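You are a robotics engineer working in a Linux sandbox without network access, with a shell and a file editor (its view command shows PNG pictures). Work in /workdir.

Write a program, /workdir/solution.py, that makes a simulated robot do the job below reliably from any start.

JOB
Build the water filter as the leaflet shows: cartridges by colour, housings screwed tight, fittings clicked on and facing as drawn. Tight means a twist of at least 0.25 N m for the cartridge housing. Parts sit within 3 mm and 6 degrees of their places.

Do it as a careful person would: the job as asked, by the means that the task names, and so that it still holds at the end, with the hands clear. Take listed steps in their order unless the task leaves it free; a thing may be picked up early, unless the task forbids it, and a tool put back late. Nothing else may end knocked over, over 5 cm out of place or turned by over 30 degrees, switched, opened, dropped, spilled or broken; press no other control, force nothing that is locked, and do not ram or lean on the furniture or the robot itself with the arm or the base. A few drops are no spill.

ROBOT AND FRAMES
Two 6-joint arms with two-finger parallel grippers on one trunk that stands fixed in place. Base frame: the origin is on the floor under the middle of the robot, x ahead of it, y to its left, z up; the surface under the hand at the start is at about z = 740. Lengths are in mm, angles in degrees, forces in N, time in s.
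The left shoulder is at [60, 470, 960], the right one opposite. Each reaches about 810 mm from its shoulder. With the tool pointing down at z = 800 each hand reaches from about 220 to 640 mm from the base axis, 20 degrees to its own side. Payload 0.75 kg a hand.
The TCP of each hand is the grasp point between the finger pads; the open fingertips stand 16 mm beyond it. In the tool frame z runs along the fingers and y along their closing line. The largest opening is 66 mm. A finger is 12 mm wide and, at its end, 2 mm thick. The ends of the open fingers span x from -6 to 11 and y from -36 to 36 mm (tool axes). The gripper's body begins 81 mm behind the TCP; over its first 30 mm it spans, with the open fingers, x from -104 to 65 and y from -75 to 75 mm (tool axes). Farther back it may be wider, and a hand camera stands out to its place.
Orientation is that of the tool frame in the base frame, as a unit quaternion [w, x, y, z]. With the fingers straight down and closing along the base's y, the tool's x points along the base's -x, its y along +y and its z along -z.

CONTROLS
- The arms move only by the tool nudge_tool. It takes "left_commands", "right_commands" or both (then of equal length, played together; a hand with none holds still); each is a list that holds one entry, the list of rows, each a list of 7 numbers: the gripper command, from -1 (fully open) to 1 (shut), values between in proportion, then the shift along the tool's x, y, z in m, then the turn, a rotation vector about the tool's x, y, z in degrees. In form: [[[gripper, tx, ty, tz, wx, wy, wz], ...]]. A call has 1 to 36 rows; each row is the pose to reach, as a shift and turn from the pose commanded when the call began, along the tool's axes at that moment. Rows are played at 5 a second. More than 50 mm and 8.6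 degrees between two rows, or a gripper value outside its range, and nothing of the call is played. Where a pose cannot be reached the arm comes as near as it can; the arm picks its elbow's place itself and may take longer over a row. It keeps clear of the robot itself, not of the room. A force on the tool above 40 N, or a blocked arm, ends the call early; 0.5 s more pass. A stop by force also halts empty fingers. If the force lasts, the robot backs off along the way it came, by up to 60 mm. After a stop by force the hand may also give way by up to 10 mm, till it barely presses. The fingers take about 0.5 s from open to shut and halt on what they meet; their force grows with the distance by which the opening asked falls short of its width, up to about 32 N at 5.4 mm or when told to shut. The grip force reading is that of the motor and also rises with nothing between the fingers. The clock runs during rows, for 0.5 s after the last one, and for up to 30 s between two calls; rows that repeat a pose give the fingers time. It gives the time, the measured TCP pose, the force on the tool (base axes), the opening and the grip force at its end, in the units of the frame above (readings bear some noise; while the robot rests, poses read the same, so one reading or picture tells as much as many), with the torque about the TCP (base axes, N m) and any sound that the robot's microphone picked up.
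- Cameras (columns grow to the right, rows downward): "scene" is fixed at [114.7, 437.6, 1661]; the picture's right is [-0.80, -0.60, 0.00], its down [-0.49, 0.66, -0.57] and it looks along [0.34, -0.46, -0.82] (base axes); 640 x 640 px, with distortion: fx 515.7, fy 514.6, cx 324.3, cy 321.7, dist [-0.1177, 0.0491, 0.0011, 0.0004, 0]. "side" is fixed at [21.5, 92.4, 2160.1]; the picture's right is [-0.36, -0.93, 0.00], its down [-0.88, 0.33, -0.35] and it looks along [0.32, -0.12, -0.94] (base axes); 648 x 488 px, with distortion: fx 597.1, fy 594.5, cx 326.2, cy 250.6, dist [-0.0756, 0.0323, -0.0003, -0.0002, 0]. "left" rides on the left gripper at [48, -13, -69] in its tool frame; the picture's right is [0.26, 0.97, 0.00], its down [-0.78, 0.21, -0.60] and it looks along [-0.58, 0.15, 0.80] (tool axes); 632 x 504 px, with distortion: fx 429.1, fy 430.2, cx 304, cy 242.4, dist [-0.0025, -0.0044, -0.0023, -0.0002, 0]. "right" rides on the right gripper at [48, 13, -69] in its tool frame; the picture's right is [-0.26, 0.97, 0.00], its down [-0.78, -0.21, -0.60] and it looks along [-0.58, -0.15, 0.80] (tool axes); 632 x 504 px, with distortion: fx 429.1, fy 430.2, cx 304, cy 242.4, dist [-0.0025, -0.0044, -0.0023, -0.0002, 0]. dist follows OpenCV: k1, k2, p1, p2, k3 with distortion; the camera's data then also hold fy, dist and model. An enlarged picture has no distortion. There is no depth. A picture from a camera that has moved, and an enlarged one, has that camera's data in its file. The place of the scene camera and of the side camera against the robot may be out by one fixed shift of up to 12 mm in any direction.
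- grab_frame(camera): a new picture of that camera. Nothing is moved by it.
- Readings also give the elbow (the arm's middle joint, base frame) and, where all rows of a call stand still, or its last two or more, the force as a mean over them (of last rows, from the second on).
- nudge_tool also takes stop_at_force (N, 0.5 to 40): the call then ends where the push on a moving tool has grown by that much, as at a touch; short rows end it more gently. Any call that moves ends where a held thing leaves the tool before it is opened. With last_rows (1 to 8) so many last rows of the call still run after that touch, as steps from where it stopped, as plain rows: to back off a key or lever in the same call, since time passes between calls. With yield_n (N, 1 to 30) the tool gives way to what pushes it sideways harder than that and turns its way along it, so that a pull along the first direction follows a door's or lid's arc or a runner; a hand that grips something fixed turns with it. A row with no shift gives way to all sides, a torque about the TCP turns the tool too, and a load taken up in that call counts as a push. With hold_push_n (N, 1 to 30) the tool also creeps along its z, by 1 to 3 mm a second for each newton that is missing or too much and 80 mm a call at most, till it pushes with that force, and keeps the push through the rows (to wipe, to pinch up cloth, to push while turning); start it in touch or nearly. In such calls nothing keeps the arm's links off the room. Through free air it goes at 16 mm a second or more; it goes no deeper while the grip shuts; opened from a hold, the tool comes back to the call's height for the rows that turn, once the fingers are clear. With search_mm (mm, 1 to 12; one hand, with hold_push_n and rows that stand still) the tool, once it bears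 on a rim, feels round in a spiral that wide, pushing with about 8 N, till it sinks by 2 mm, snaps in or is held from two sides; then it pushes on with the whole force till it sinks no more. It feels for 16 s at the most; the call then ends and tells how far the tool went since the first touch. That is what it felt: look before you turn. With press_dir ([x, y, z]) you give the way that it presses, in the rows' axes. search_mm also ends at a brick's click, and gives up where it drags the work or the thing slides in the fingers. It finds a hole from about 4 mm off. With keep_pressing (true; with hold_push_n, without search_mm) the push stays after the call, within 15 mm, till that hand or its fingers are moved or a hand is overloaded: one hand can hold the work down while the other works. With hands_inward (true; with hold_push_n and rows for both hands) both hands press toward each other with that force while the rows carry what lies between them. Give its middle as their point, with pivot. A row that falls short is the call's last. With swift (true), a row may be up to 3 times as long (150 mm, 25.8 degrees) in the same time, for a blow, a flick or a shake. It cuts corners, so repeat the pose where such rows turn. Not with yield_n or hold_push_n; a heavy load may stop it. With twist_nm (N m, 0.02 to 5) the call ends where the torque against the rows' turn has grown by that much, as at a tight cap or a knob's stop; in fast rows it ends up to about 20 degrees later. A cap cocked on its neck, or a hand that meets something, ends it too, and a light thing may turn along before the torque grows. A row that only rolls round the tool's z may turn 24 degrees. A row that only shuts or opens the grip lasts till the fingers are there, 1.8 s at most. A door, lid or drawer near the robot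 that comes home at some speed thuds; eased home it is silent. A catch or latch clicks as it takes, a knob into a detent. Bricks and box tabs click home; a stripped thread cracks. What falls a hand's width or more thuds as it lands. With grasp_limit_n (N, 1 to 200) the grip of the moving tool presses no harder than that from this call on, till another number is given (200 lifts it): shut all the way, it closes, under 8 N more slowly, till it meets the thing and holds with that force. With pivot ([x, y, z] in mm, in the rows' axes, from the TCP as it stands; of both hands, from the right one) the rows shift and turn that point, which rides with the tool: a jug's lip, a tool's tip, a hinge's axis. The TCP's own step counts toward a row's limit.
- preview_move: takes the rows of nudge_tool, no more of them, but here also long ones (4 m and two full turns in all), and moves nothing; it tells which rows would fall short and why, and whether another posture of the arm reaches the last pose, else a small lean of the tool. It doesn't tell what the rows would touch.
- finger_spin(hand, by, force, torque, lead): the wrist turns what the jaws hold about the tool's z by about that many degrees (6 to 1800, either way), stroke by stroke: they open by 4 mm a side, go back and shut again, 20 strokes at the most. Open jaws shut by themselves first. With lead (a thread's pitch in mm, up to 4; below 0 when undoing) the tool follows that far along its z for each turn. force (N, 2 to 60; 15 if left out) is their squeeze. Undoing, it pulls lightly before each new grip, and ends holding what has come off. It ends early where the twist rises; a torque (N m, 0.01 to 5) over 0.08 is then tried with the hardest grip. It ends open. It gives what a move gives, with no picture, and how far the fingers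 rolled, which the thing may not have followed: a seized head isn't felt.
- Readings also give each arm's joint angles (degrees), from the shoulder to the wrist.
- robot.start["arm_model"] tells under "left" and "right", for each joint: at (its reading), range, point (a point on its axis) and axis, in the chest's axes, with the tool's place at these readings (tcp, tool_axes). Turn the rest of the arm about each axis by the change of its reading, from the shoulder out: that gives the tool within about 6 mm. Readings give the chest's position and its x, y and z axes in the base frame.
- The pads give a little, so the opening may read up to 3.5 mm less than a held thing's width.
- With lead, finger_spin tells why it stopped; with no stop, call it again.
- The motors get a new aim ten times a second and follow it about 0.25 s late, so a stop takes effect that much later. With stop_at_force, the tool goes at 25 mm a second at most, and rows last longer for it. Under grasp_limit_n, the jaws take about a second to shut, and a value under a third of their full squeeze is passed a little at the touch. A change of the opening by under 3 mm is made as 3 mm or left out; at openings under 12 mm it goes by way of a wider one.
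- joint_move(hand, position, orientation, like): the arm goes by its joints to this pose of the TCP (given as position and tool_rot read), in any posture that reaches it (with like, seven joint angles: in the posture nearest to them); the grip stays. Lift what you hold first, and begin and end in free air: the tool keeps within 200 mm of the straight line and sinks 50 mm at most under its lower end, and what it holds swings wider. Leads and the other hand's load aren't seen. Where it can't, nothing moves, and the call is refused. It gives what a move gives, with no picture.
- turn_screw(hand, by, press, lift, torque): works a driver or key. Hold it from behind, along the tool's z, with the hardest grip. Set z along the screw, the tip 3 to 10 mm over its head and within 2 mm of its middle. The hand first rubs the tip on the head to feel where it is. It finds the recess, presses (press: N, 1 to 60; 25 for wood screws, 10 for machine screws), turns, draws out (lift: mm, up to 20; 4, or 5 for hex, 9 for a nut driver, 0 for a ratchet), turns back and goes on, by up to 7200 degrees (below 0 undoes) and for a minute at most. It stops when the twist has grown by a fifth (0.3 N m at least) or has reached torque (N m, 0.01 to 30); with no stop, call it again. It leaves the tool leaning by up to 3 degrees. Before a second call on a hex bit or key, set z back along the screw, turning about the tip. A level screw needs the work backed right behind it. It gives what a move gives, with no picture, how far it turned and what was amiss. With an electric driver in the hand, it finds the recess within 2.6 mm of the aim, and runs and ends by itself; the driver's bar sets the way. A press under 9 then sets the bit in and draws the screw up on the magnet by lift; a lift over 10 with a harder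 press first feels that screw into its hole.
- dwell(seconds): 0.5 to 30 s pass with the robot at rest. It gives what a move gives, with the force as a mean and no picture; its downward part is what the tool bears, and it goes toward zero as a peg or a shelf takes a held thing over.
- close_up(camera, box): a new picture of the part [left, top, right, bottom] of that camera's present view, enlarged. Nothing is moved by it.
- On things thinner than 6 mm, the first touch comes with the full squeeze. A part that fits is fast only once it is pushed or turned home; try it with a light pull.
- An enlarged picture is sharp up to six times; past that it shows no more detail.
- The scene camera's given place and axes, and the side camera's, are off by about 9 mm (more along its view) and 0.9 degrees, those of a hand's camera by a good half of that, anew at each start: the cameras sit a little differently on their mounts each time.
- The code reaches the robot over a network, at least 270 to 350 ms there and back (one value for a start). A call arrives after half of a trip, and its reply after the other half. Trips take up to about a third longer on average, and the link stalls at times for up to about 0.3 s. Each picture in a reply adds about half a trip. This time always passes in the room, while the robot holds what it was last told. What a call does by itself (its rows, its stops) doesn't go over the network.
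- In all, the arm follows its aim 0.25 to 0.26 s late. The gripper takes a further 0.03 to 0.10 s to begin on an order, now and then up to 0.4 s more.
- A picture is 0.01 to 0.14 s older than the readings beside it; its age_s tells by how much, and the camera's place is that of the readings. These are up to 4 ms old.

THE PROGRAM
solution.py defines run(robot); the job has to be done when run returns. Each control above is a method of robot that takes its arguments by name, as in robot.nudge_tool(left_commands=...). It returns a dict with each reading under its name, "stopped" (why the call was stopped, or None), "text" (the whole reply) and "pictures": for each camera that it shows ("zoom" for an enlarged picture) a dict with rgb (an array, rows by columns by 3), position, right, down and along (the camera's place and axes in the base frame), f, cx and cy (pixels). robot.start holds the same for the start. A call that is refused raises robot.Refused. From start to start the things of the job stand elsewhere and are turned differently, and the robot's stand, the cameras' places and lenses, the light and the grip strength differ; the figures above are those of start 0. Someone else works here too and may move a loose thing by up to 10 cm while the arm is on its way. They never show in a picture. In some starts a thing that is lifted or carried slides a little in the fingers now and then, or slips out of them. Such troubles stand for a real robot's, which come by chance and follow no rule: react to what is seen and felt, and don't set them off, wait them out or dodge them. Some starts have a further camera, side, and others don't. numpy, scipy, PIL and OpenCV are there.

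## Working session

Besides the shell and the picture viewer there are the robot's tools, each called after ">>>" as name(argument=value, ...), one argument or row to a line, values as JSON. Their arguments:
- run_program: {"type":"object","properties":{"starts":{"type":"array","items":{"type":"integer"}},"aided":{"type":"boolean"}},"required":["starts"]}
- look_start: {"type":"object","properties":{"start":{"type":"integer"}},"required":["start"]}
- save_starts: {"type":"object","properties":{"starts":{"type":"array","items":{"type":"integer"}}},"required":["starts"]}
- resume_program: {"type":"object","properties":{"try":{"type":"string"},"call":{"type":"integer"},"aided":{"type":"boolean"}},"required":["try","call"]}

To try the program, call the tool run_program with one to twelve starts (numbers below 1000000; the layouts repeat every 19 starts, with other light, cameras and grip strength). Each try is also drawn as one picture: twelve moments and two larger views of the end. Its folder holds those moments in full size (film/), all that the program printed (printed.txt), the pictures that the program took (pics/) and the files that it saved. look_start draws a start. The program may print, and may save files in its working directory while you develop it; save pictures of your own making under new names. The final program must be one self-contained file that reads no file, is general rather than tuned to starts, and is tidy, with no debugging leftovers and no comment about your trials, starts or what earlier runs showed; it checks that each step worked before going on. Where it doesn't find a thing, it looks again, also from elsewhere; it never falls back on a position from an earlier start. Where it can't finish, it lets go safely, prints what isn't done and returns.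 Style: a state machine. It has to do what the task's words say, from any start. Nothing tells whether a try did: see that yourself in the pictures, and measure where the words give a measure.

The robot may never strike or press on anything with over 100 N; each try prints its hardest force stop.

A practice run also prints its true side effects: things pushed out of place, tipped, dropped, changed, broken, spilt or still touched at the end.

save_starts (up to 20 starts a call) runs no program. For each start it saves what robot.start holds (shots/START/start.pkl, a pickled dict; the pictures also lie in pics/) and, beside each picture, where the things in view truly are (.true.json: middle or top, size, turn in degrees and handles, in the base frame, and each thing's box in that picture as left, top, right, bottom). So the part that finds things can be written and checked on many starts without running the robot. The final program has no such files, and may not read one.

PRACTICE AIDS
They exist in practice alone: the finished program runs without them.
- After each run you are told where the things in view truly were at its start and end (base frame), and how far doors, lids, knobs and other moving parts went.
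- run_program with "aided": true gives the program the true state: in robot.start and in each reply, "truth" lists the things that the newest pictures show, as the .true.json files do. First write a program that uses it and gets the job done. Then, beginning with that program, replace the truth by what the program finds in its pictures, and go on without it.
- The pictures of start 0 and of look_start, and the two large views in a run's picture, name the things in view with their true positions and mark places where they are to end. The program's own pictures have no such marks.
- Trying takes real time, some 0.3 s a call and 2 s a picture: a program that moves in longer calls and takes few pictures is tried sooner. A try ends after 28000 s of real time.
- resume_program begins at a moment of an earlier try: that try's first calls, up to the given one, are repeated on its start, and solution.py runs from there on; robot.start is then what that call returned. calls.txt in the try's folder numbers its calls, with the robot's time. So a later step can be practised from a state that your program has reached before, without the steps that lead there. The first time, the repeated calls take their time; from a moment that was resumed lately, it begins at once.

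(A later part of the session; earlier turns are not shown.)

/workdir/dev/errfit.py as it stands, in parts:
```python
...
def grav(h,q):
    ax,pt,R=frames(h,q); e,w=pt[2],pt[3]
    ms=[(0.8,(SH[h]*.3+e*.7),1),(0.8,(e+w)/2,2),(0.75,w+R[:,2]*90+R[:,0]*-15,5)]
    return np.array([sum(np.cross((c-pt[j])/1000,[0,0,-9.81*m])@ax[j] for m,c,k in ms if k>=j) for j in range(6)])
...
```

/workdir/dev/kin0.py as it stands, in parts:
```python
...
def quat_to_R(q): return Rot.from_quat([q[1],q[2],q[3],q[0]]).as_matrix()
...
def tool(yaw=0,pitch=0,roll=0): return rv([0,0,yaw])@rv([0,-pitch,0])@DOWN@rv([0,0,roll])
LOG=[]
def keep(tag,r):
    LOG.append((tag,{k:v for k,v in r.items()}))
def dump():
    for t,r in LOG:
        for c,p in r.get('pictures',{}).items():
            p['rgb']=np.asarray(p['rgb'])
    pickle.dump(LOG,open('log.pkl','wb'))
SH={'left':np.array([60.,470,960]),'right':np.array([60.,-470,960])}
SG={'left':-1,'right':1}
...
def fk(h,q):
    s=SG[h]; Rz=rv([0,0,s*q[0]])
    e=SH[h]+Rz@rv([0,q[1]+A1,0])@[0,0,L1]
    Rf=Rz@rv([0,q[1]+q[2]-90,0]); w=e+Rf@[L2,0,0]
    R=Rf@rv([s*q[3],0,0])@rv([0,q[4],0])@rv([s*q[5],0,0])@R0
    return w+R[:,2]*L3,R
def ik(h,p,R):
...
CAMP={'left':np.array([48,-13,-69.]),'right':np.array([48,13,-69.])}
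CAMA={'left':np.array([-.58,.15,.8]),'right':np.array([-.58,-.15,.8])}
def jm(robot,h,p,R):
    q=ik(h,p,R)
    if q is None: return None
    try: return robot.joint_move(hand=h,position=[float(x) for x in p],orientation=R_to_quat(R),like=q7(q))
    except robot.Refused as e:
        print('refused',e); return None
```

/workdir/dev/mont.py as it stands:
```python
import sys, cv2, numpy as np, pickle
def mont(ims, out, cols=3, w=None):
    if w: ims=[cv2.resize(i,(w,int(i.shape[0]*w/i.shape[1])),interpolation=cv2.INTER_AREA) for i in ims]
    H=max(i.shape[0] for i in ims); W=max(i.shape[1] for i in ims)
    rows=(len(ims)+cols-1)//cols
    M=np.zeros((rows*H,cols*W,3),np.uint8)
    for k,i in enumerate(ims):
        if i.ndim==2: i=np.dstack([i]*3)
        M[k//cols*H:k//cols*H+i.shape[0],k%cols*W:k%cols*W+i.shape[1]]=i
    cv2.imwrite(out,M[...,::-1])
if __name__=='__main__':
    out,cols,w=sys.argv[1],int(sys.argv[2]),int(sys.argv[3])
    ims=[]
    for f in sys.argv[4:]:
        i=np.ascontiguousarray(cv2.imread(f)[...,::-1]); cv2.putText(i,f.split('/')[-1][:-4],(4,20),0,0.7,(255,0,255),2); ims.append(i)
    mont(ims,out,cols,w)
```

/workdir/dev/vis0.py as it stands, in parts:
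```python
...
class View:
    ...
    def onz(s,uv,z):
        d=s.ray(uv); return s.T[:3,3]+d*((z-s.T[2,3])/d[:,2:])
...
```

```bash
cd /workdir; python3 - <<'EOF'
import pickle,numpy as np
np.set_printoptions(precision=2,suppress=True,linewidth=220)
o=pickle.load(open('runs/005_start1/fr.pkl','rb'))
n=len(o)//2
for part in (o[:n],o[n:]):
    qc=np.array([x[0] for x in part]); q=np.array([x[1] for x in part]); q0=qc[0]; m=27
    print('q0',q0)
    for k,js in enumerate(([0,3,5],[1],[2,4])):
        print('cmd ',*['%5.1f'%x for x in (qc-q0)[k*m:(k+1)*m,js[0]]])
        for j in js: print('j%d  '%j,*['%5.1f'%x for x in (q-qc)[k*m:(k+1)*m,j]])
    for x in part[-5:]: print(x[2],x[1]-x[0],x[3],x[5])
EOF
```

```text
q0 [32.74 32.21 73.62  0.   74.17 32.74]
cmd    0.0   0.4   0.8   1.2   1.6   2.0   2.4   2.4   2.0   1.6   1.2   0.8   0.4   0.0  -0.4  -0.8  -1.2  -1.6  -2.0  -2.4  -2.4  -2.0  -1.6  -1.2  -0.8  -0.4   0.0
j0     0.2  -0.2  -0.2  -0.1  -0.0   0.1  -0.0  -0.0   0.3   0.1  -0.0   0.2   0.3   0.1   0.3   0.3   0.1   0.1   0.1   0.1   0.1  -0.3  -0.2  -0.2  -0.2  -0.2  -0.1
j3     0.0  -0.1  -0.1  -0.1  -0.2  -0.3  -0.2  -0.2   0.2   0.4   0.4   0.2  -0.0   0.3   0.1  -0.0   0.4   0.2  -0.0   0.1  -0.1  -0.1  -0.2  -0.2  -0.2  -0.2  -0.2
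j5     0.1  -0.3  -0.4  -0.0  -0.1  -0.1  -0.3  -0.3  -0.0   0.1   0.1  -0.0   0.1   0.1   0.1   0.1   0.1   0.3  -0.0  -0.0  -0.0  -0.4  -0.5  -0.1  -0.3  -0.5  -0.0
cmd    0.0   0.4   0.8   1.2   1.6   2.0   2.4   2.4   2.0   1.6   1.2   0.8   0.4   0.0  -0.4  -0.8  -1.2  -1.6  -2.0  -2.4  -2.4  -2.0  -1.6  -1.2  -0.8  -0.4   0.0
j1     1.0   0.7   0.4   0.4   0.3   0.4   0.5   0.7   1.1   1.5   1.9   2.3   2.7   2.8   3.0   2.7   2.8   2.8   2.8   2.7   2.6   2.2   1.8   1.4   0.9   0.6   0.4
cmd    0.0   0.4   0.8   1.2   1.6   2.0   2.4   2.4   2.0   1.6   1.2   0.8   0.4   0.0  -0.4  -0.8  -1.2  -1.6  -2.0  -2.4  -2.4  -2.0  -1.6  -1.2  -0.8  -0.4   0.0
j2     0.6   0.2  -0.0   0.1   0.4   0.4   0.3   0.3   0.8   0.9   0.8   0.7   1.0   0.7   0.9   1.1   1.1   0.9   1.0   1.0   0.9   0.5   0.3   0.3   0.4   0.1   0.2
j4    -0.1   0.1   0.0  -0.3  -0.5  -0.5  -0.7  -0.4   0.0  -0.2  -0.3   0.1  -0.1   0.3   0.3   0.0   0.1   0.3  -0.1   0.0  -0.1  -0.4  -0.4  -0.5  -0.3  -0.2  -0.6
83.9 [-0.14  2.29 -0.02  0.   -0.27 -0.34] [467.0, -195.8, 889.0] [6.7, 3.5, 0.0]
85.7 [-0.14  2.19  0.08  0.   -0.27 -0.34] [466.2, -195.9, 888.9] [6.9, 3.7, -0.8]
88.5 [-0.04  2.09  0.18  0.   -0.27 -0.34] [465.7, -196.0, 889.2] [5.1, 3.4, -0.7]
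93.3 [-0.04  1.99  0.28  0.   -0.17 -0.34] [464.9, -195.9, 889.6] [4.6, 3.4, -0.9]
102.1 [-0.04  1.79  0.38  0.   -0.17 -0.34] [464.7, -195.9, 890.7] [2.7, 2.3, -1.6]
q0 [  6.71 -23.44 151.73  -8.93  22.12  14.1 ]
cmd    0.0   0.4   0.8   1.2   1.6   2.0   2.4   2.4   2.0   1.6   1.2   0.8   0.4   0.0  -0.4  -0.8  -1.2  -1.6  -2.0  -2.4  -2.4  -2.0  -1.6  -1.2  -0.8  -0.4  -0.0
j0     0.4   0.3  -0.1   0.1  -0.0   0.1   0.2   0.3   0.6   0.3   0.5   0.1  -0.1  -0.1   0.2   0.2  -0.2  -0.3  -0.3  -0.0  -0.0  -0.4  -0.4  -0.5  -0.6  -0.4  -0.3
j3    -0.4  -0.7   0.4  -0.7   0.4  -0.4  -0.2  -0.3  -0.6   0.2  -0.3   0.5   0.3   0.3  -0.2  -0.3   0.5   1.1   1.0  -0.7  -0.9   0.1   0.3   0.5   0.6   0.2   0.0
j5     0.2   0.7  -0.5   0.6  -0.5   0.6   0.4   0.5   0.7  -0.1   0.7  -0.3  -0.3  -0.3   0.5   0.6  -0.9  -1.3  -1.1   0.8   0.8  -0.4  -0.4  -0.7  -1.0  -0.4  -0.4
cmd    0.0   0.4   0.8   1.2   1.6   2.0   2.4   2.4   2.0   1.6   1.2   0.8   0.4   0.0  -0.4  -0.8  -1.2  -1.6  -2.0  -2.4  -2.4  -2.0  -1.6  -1.2  -0.8  -0.4   0.0
j1     0.8   0.4   0.0  -0.2   0.0  -0.2  -0.1  -0.1   0.3   0.7   1.1   1.4   1.3   1.2   1.4   1.4   1.5   1.4   1.5   1.6   1.6   1.1   0.7   0.3   0.1   0.0   0.0
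cmd    0.0   0.4   0.8   1.2   1.6   2.0   2.4   2.4   2.0   1.6   1.2   0.8   0.4   0.0  -0.4  -0.8  -1.2  -1.6  -2.0  -2.4  -2.4  -2.0  -1.6  -1.2  -0.8  -0.4   0.0
j2     0.2  -0.1  -0.0  -0.0  -0.3  -0.1  -0.2  -0.2   0.3   0.6   0.7   0.7   0.9   0.8   0.5   0.6   0.7   0.8   0.9   0.9   0.8   0.4   0.1  -0.2  -0.3  -0.3  -0.1
j4    -0.2  -0.3  -0.6  -0.6  -0.3  -0.4  -0.3  -0.3   0.1   0.4   0.3   0.4   0.1  -0.1   0.1   0.2   0.2  -0.0  -0.2  -0.0  -0.0  -0.4  -0.3  -0.3  -0.0   0.2  -0.1
188.8 [-0.11  0.84 -0.13 -0.47 -0.02  0.1 ] [321.5, -446.6, 896.3] [5.3, 0.0, -1.7]
190.6 [-0.01  0.74 -0.03 -0.47  0.18  0.1 ] [320.2, -446.6, 896.3] [4.4, 0.3, -2.1]
193.4 [-0.01  0.64  0.07 -0.47  0.28  0.2 ] [319.8, -446.6, 896.1] [3.0, -1.2, -1.5]
198.2 [-0.01  0.64  0.07 -0.47  0.28  0.2 ] [319.1, -446.7, 895.6] [3.0, -0.6, -1.2]
207.0 [ 0.09  0.54  0.17 -0.47  0.28  0.2 ] [318.7, -446.6, 895.6] [1.3, 0.3, -2.4]
```

```bash
cd /workdir
python3 - <<'EOF'
import sys,pickle; sys.path.insert(0,'dev')
from vis0 import *
L=pickle.load(open('runs/003_start1/log.pkl','rb'))
V=[View(r['pictures']['zoom']) for t,r in L if t=='scenez']; k=640/520
for n,i,u,z in (('gauge',5,(255,270),750),('cap',5,(43,200),755),('elbow',7,(265,255),755),('fbody',4,(248,258),755),('ftip',4,(70,397),746),('stand',4,(378,415),760)):
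    print(n,V[i].onz(np.array(u)*k,z).round())
EOF
cat > dev/e4.py <<'EOF'
def zoom_at(robot,h,r,P,half):
    H=np.array(r[h+'_position']); R=quat_to_R(r[h+'_tool_rot'])
    g=robot.grab_frame(camera=h); p=g['pictures'][h]; r=dict(r); r['pictures']=dict(g['pictures'])
    d=np.array(P)-p['position']; z=d@p['along']; u=p['cx']+p['f']*(d@p['right'])/z; v=p['cy']+p['f']*(d@p['down'])/z; s=half*p['f']/z+22
    r['pictures']['zoom']=robot.close_up(camera=h,box=[int(max(0,u-s*1.25)),int(max(0,v-s)),int(min(632,u+s*1.25)),int(min(504,v+s))])['pictures']['zoom']
    return r
def run(robot):
    rng=np.random.default_rng(5)
    jm(robot,'left',[330,480,1000],tool(0)); jm(robot,'right',[300,-600,1000],tool(0))
    T={'right':dict(gauge=[292,-95,750],cap=[352,-182,750],elbow=[592,-48,755],faucet=[490,-560,750],stand=[450,-430,750],collar=[290,-268,745],hl=[603,-371,768],hs=[502,-347,796]),
       'left':dict(plug=[395,271,750],strainer=[307,203,751],resin=[367,174,782],sed=[334,100,782],seal=[547,267,766],elbow=[592,-48,755],gauge=[292,-95,750])}
    for h in T:
        for name,P in T[h].items():
            az=[]
            for k in range(3000):
                a=rng.uniform(-180,180); el=rng.uniform(22,35) if len(az)<3 else rng.uniform(60,85)
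                if len(az)<3 and any(abs((a-b+180)%360-180)<(70 if k<1500 else 35) for b in az): continue
                R=tool(a,90-el-38); d=R@(CAMA[h]+[0.0,0,0]); cam=np.array(P)-d*rng.uniform(180,420); p=cam-R@CAMP[h]
                pts=np.array([p,cam,p+R@[-104,0,-100],p+R@[0,0,-200]])
                if pts[:,2].min()<885 or pts[:,0].max()>600 or pts[:,0].min()<120 or (pts[:,1]*SG[h]).max()>150 or pts[:,1].min()<-700 or ik(h,p,R) is None or abs(ik(h,p,R)[3])>100: continue
                r=jm(robot,h,p+[0,0,60],R)
                r=jm(robot,h,p+[0,0,12],R)
                if r is None: continue
                r=robot.dwell(seconds=0.5)
                keep((h,name),zoom_at(robot,h,r,P,dict(faucet=75,hl=70,hs=65,resin=50,sed=50,seal=45,stand=40).get(name,25))); az.append(a)
                jm(robot,h,p+[0,0,70],R)
                if len(az)==4: break
        jm(robot,h,[330,-SG[h]*500,1020],tool(0))
    r=jm(robot,'left',[400,330,1010],tool(-90-15,52))
    for roll in (0,90,180,45):
        r=jm(robot,'right',[380,-100,960],tool(roll-90)); r=robot.dwell(seconds=.5)
        keep(('left','hand'),zoom_at(robot,'left',r,[380,-100,1060],130))
        keep(('left','finger'),zoom_at(robot,'left',r,[380,-100,990],55))
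    jm(robot,'left',[330,480,1000],tool(0))
    for h in SH:
        jm(robot,h,[430,-SG[h]*50-60,900],tool(-SG[h]*-30))
        for g in (-1,-.5,0,.5,1,-1):
            r=robot.nudge_tool(**{h+'_commands':[[[g,0,0,0,0,0,0]]*3]}); r['pictures']=robot.grab_frame(camera=h)['pictures']; keep((h,'open'),r)
        jm(robot,h,[330,-SG[h]*500,1020],tool(0))
    dump()
EOF
cat dev/kin0.py dev/e4.py > solution.py
```

```text
gauge [[ 304. -110.  750.]]
cap [[ 362. -187.  755.]]
elbow [[600. -39. 755.]]
fbody [[ 466. -553.  755.]]
ftip [[ 565. -529.  746.]]
stand [[ 461. -436.  760.]]
```

```bash
cd /workdir; sed -i 's/gauge=\[292,-95,750\]/gauge=[298,-105,750]/g; s/cap=\[352,-182,750\]/cap=[358,-185,750]/; s/elbow=\[592,-48,755\]/elbow=[597,-40,755]/g; s/faucet=\[490,-560,750\]/faucet=[520,-548,750]/; s/stand=\[450,-430,750\]/stand=[458,-434,750]/' dev/e4.py; cat dev/kin0.py dev/e4.py > solution.py
```

```text
(no output)
```

>>> run_program(
  starts=[1],
)

```text
start 1: the program ran to its end; ended at 480 s after 393 calls; force stops 0; side effects: none; picture: runs/006_start1/film.png
truly, at the start (base frame, mm): water filter base middle [475.0, -112.0, 770.0], turned -86.0 degrees; housing seal middle [562.0, 333.0, 766.0], turned -103.0 degrees; sediment cartridge middle [334.0, 100.0, 782.0], turned 41.0 degrees; cartridge plug middle [616.0, 71.0, 750.0], turned 173.0 degrees; housing seal middle [547.0, 267.0, 766.0], turned -103.0 degrees; carbon cartridge middle [278.0, 32.0, 782.0], turned -9.0 degrees; cartridge plug middle [395.0, 271.0, 750.0], turned 67.0 degrees; housing seal middle [531.0, 201.0, 766.0], turned -103.0 degrees; resin cartridge middle [367.0, 174.0, 782.0], turned -112.0 degrees; cartridge plug middle [351.0, -23.0, 750.0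], turned -143.0 degrees; inlet strainer middle [307.0, 203.0, 751.0], turned -156.0 degrees; chrome collar middle [320.0, -436.0, 744.0], turned 66.0 degrees; chrome collar middle [290.0, -268.0, 744.0], turned -60.0 degrees; cartridge housing middle [603.0, -371.0, 768.0], turned -92.0 degrees; cartridge housing middle [655.0, -497.0, 768.0], turned -160.0 degrees; cartridge housing middle [502.0, -347.0, 796.0], turned -96.0 degrees
truly, at the end (base frame, mm): water filter base middle [475.0, -112.0, 770.0], turned -86.0 degrees; housing seal middle [562.0, 333.0, 766.0], turned -103.0 degrees; sediment cartridge middle [334.0, 100.0, 782.0], turned 41.0 degrees; cartridge plug middle [616.0, 71.0, 750.0], turned 173.0 degrees; housing seal middle [547.0, 267.0, 766.0], turned -103.0 degrees; carbon cartridge middle [278.0, 32.0, 782.0], turned -9.0 degrees; cartridge plug middle [395.0, 271.0, 750.0], turned 67.0 degrees; housing seal middle [531.0, 201.0, 766.0], turned -103.0 degrees; resin cartridge middle [367.0, 174.0, 782.0], turned -112.0 degrees; cartridge plug middle [351.0, -23.0, 750.0], turned -143.0 degrees; inlet strainer middle [307.0, 203.0, 751.0], turned -156.0 degrees; chrome collar middle [320.0, -436.0, 744.0], turned 66.0 degrees; chrome collar middle [290.0, -268.0, 744.0], turned -60.0 degrees; cartridge housing middle [603.0, -371.0, 768.0], turned -92.0 degrees; cartridge housing middle [655.0, -497.0, 768.0], turned -160.0 degrees; cartridge housing middle [502.0, -347.0, 796.0], turned -96.0 degrees
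```

```bash
cd /workdir; python3 - <<'EOF'
import sys; sys.path.insert(0,'dev')
from mont import *
L=pickle.load(open('runs/006_start1/log.pkl','rb'))
from collections import Counter
print(Counter(t for t,r in L))
mont([r['pictures']['zoom']['rgb'] for t,r in L if t[1] in('gauge','elbow','faucet')],'v/a.png',5,390)
mont([r['pictures']['zoom']['rgb'] for t,r in L if t[1] in('hand','finger')],'v/b.png',4,480)
EOF
```

```text
Counter({('left', 'open'): 6, ('right', 'open'): 6, ('right', 'gauge'): 4, ('right', 'cap'): 4, ('right', 'faucet'): 4, ('right', 'stand'): 4, ('right', 'collar'): 4, ('right', 'hl'): 4, ('right', 'hs'): 4, ('left', 'plug'): 4, ('left', 'strainer'): 4, ('left', 'resin'): 4, ('left', 'sed'): 4, ('left', 'seal'): 4, ('left', 'gauge'): 4, ('left', 'hand'): 4, ('left', 'finger'): 4, ('right', 'elbow'): 3, ('left', 'elbow'): 3})
```

View /workdir/v/a.png

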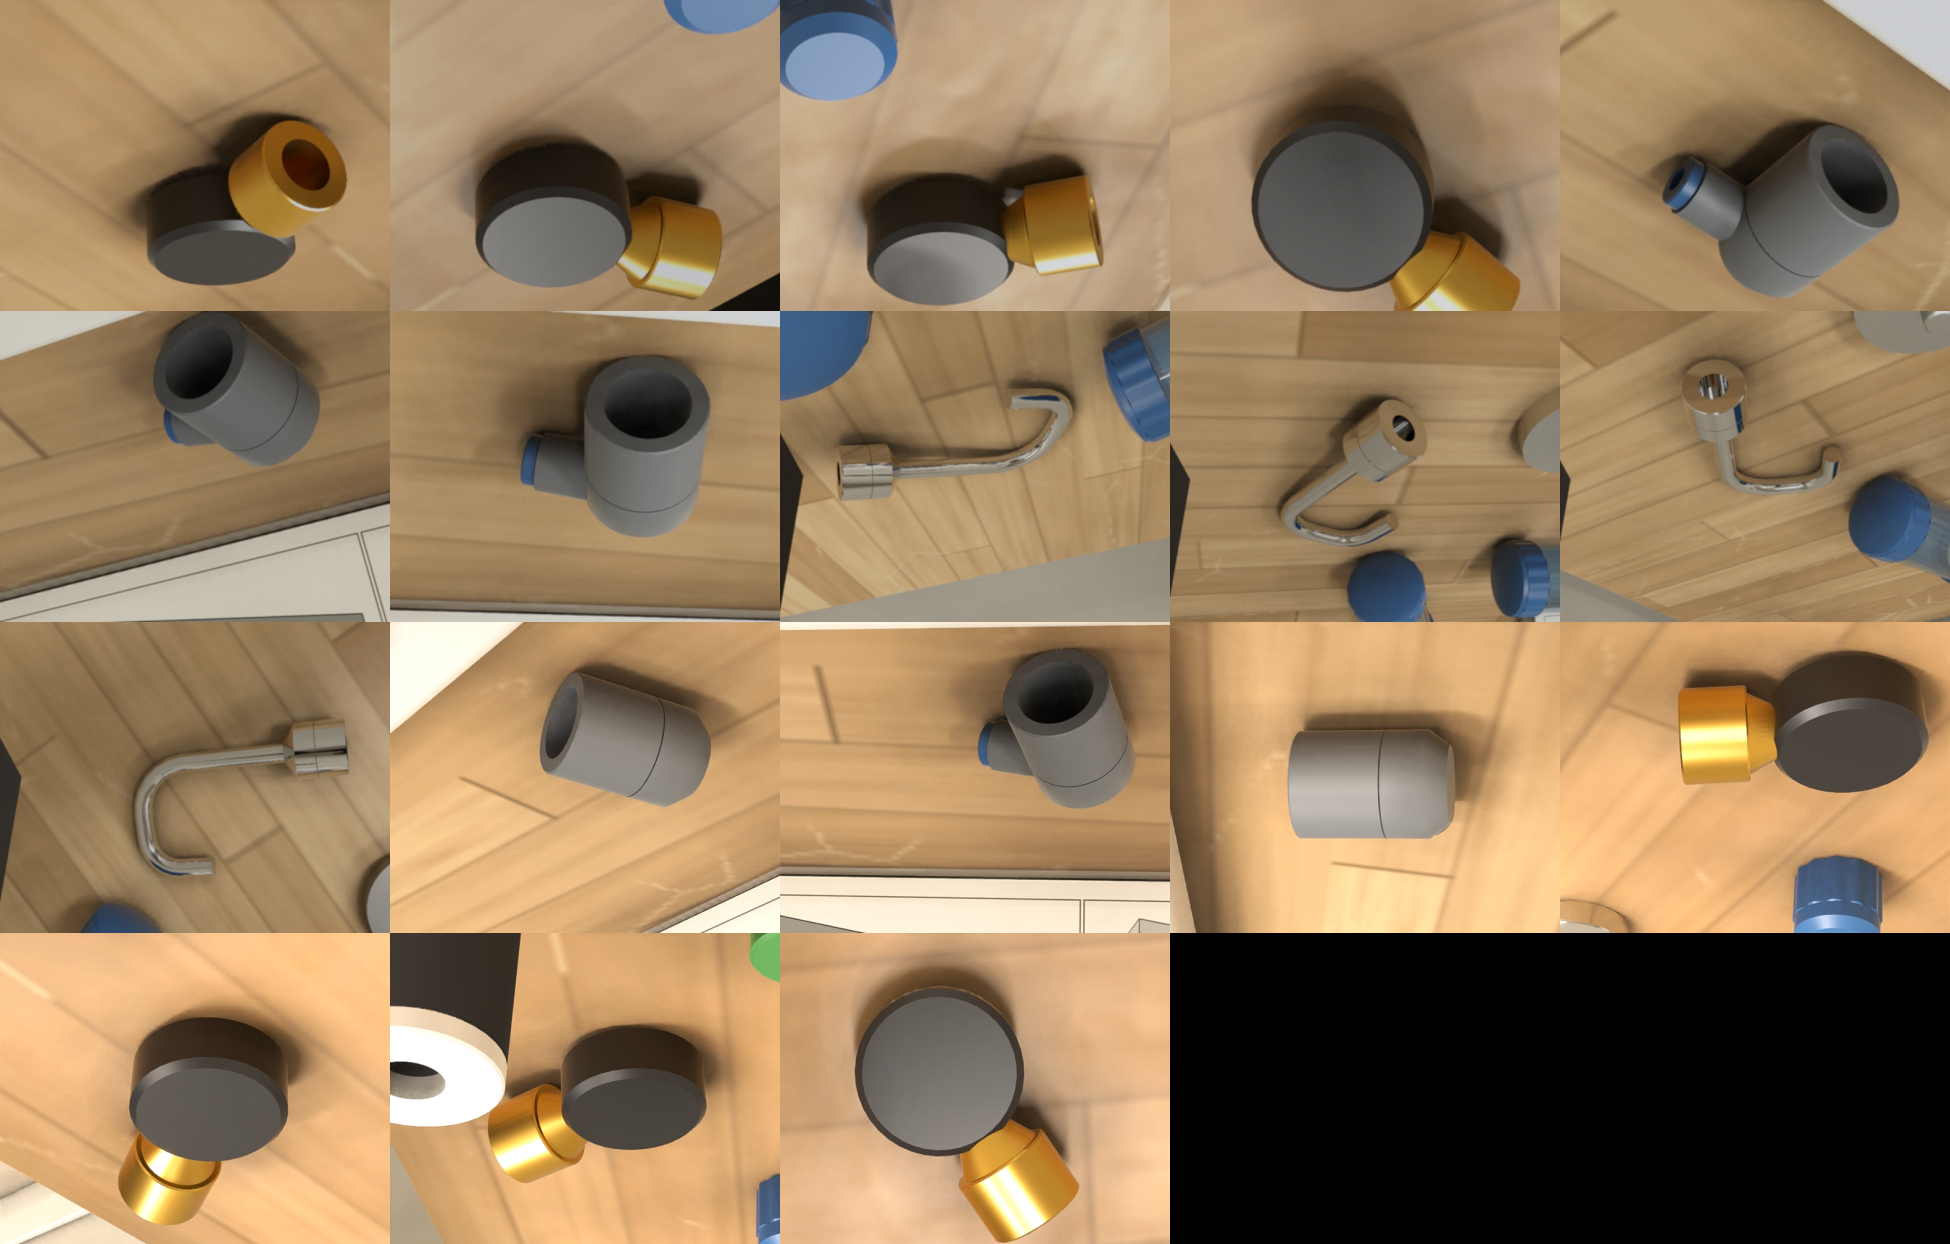

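View /workdir/v/b.png

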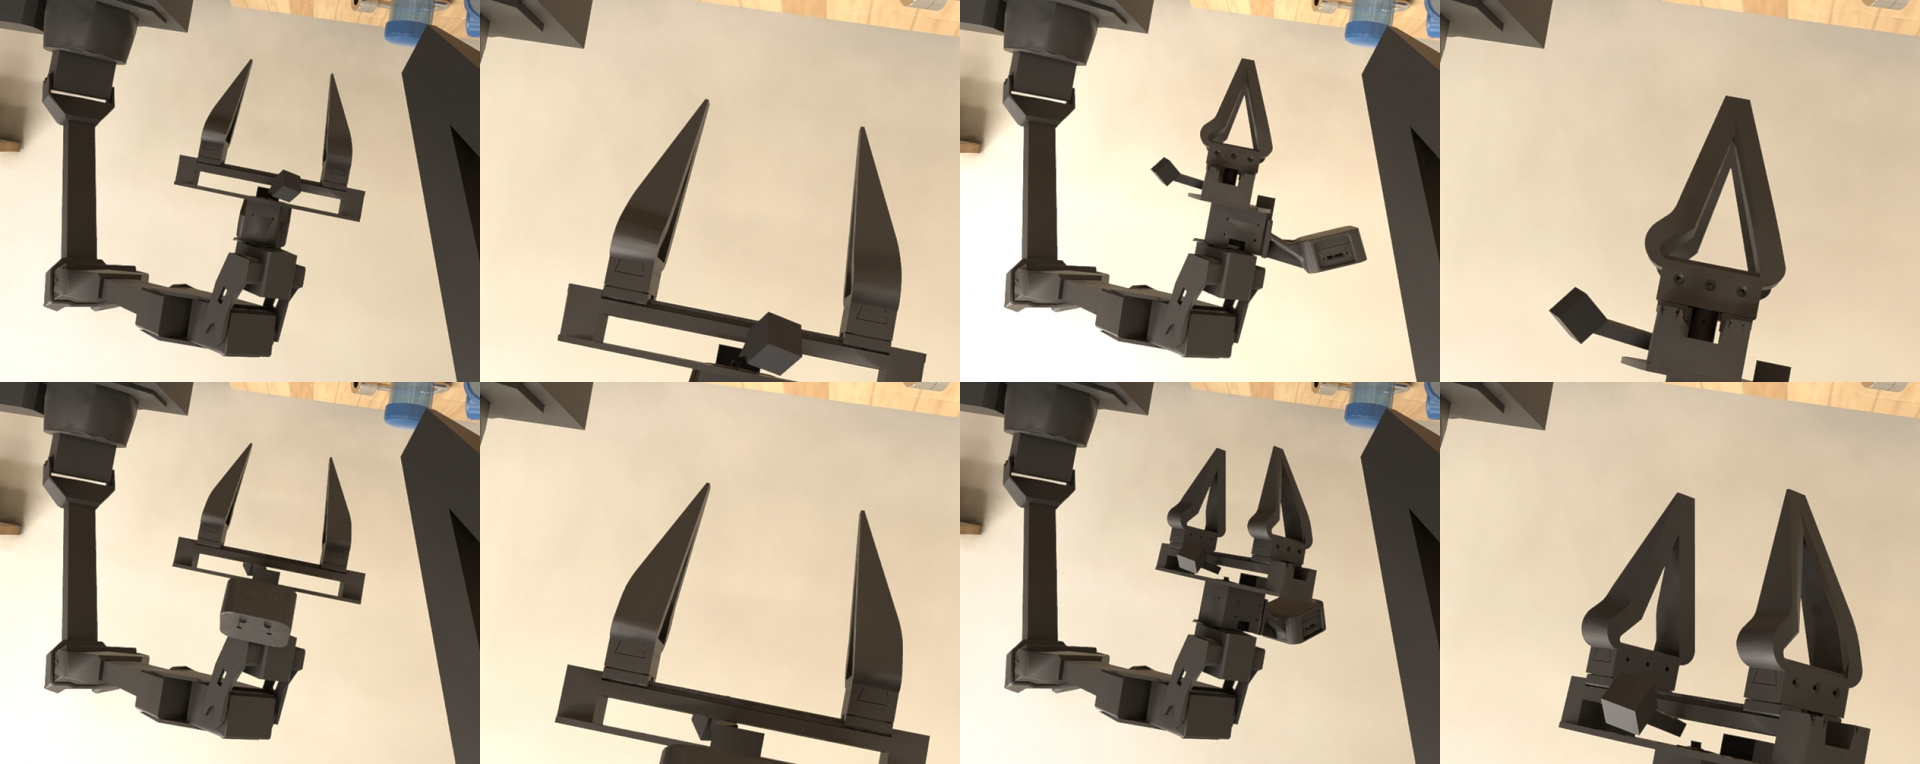

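```bash
cd /workdir; df -h . | tail -1
cat > dev/e5.py <<'EOF'
def run(robot):
    for h in SH:
        q=np.array([100,-25,115,0,90,10.]); p,R=fk(h,q); jm(robot,h,p,R)
    for cam in ('scene','side'):
        if cam not in robot.start['pictures']: continue
        r=robot.grab_frame(camera=cam); keep(cam,r); p=r['pictures'][cam]; H,W=p['rgb'].shape[:2]
        P=np.array([[x,y,760] for x in range(230,821,30) for y in range(-760,641,30)])-p['position']; z=P@p['along']
        u=p['cx']+p['f']*(P@p['right'])/z; v=p['cy']+p['f']*(P@p['down'])/z
        n=3 if cam=='scene' else 4
        for i in range(n):
            for j in range(n):
                b=[max(0,int(i*W/n)-3),max(0,int(j*H/n)-3),min(W,int((i+1)*W/n)+3),min(H,int((j+1)*H/n)+3)]
                if ((u>b[0])&(u<b[2])&(v>b[1])&(v<b[3])).any() and cam=='scene': keep(cam+'z',robot.close_up(camera=cam,box=b))
    LOG.append(('truth',{'truth':robot.start.get('truth')}))
    dump()
EOF
cat dev/kin0.py dev/e5.py > solution.py
```

```text
/dev/vda        252G  1.8G   80G   3% /
```

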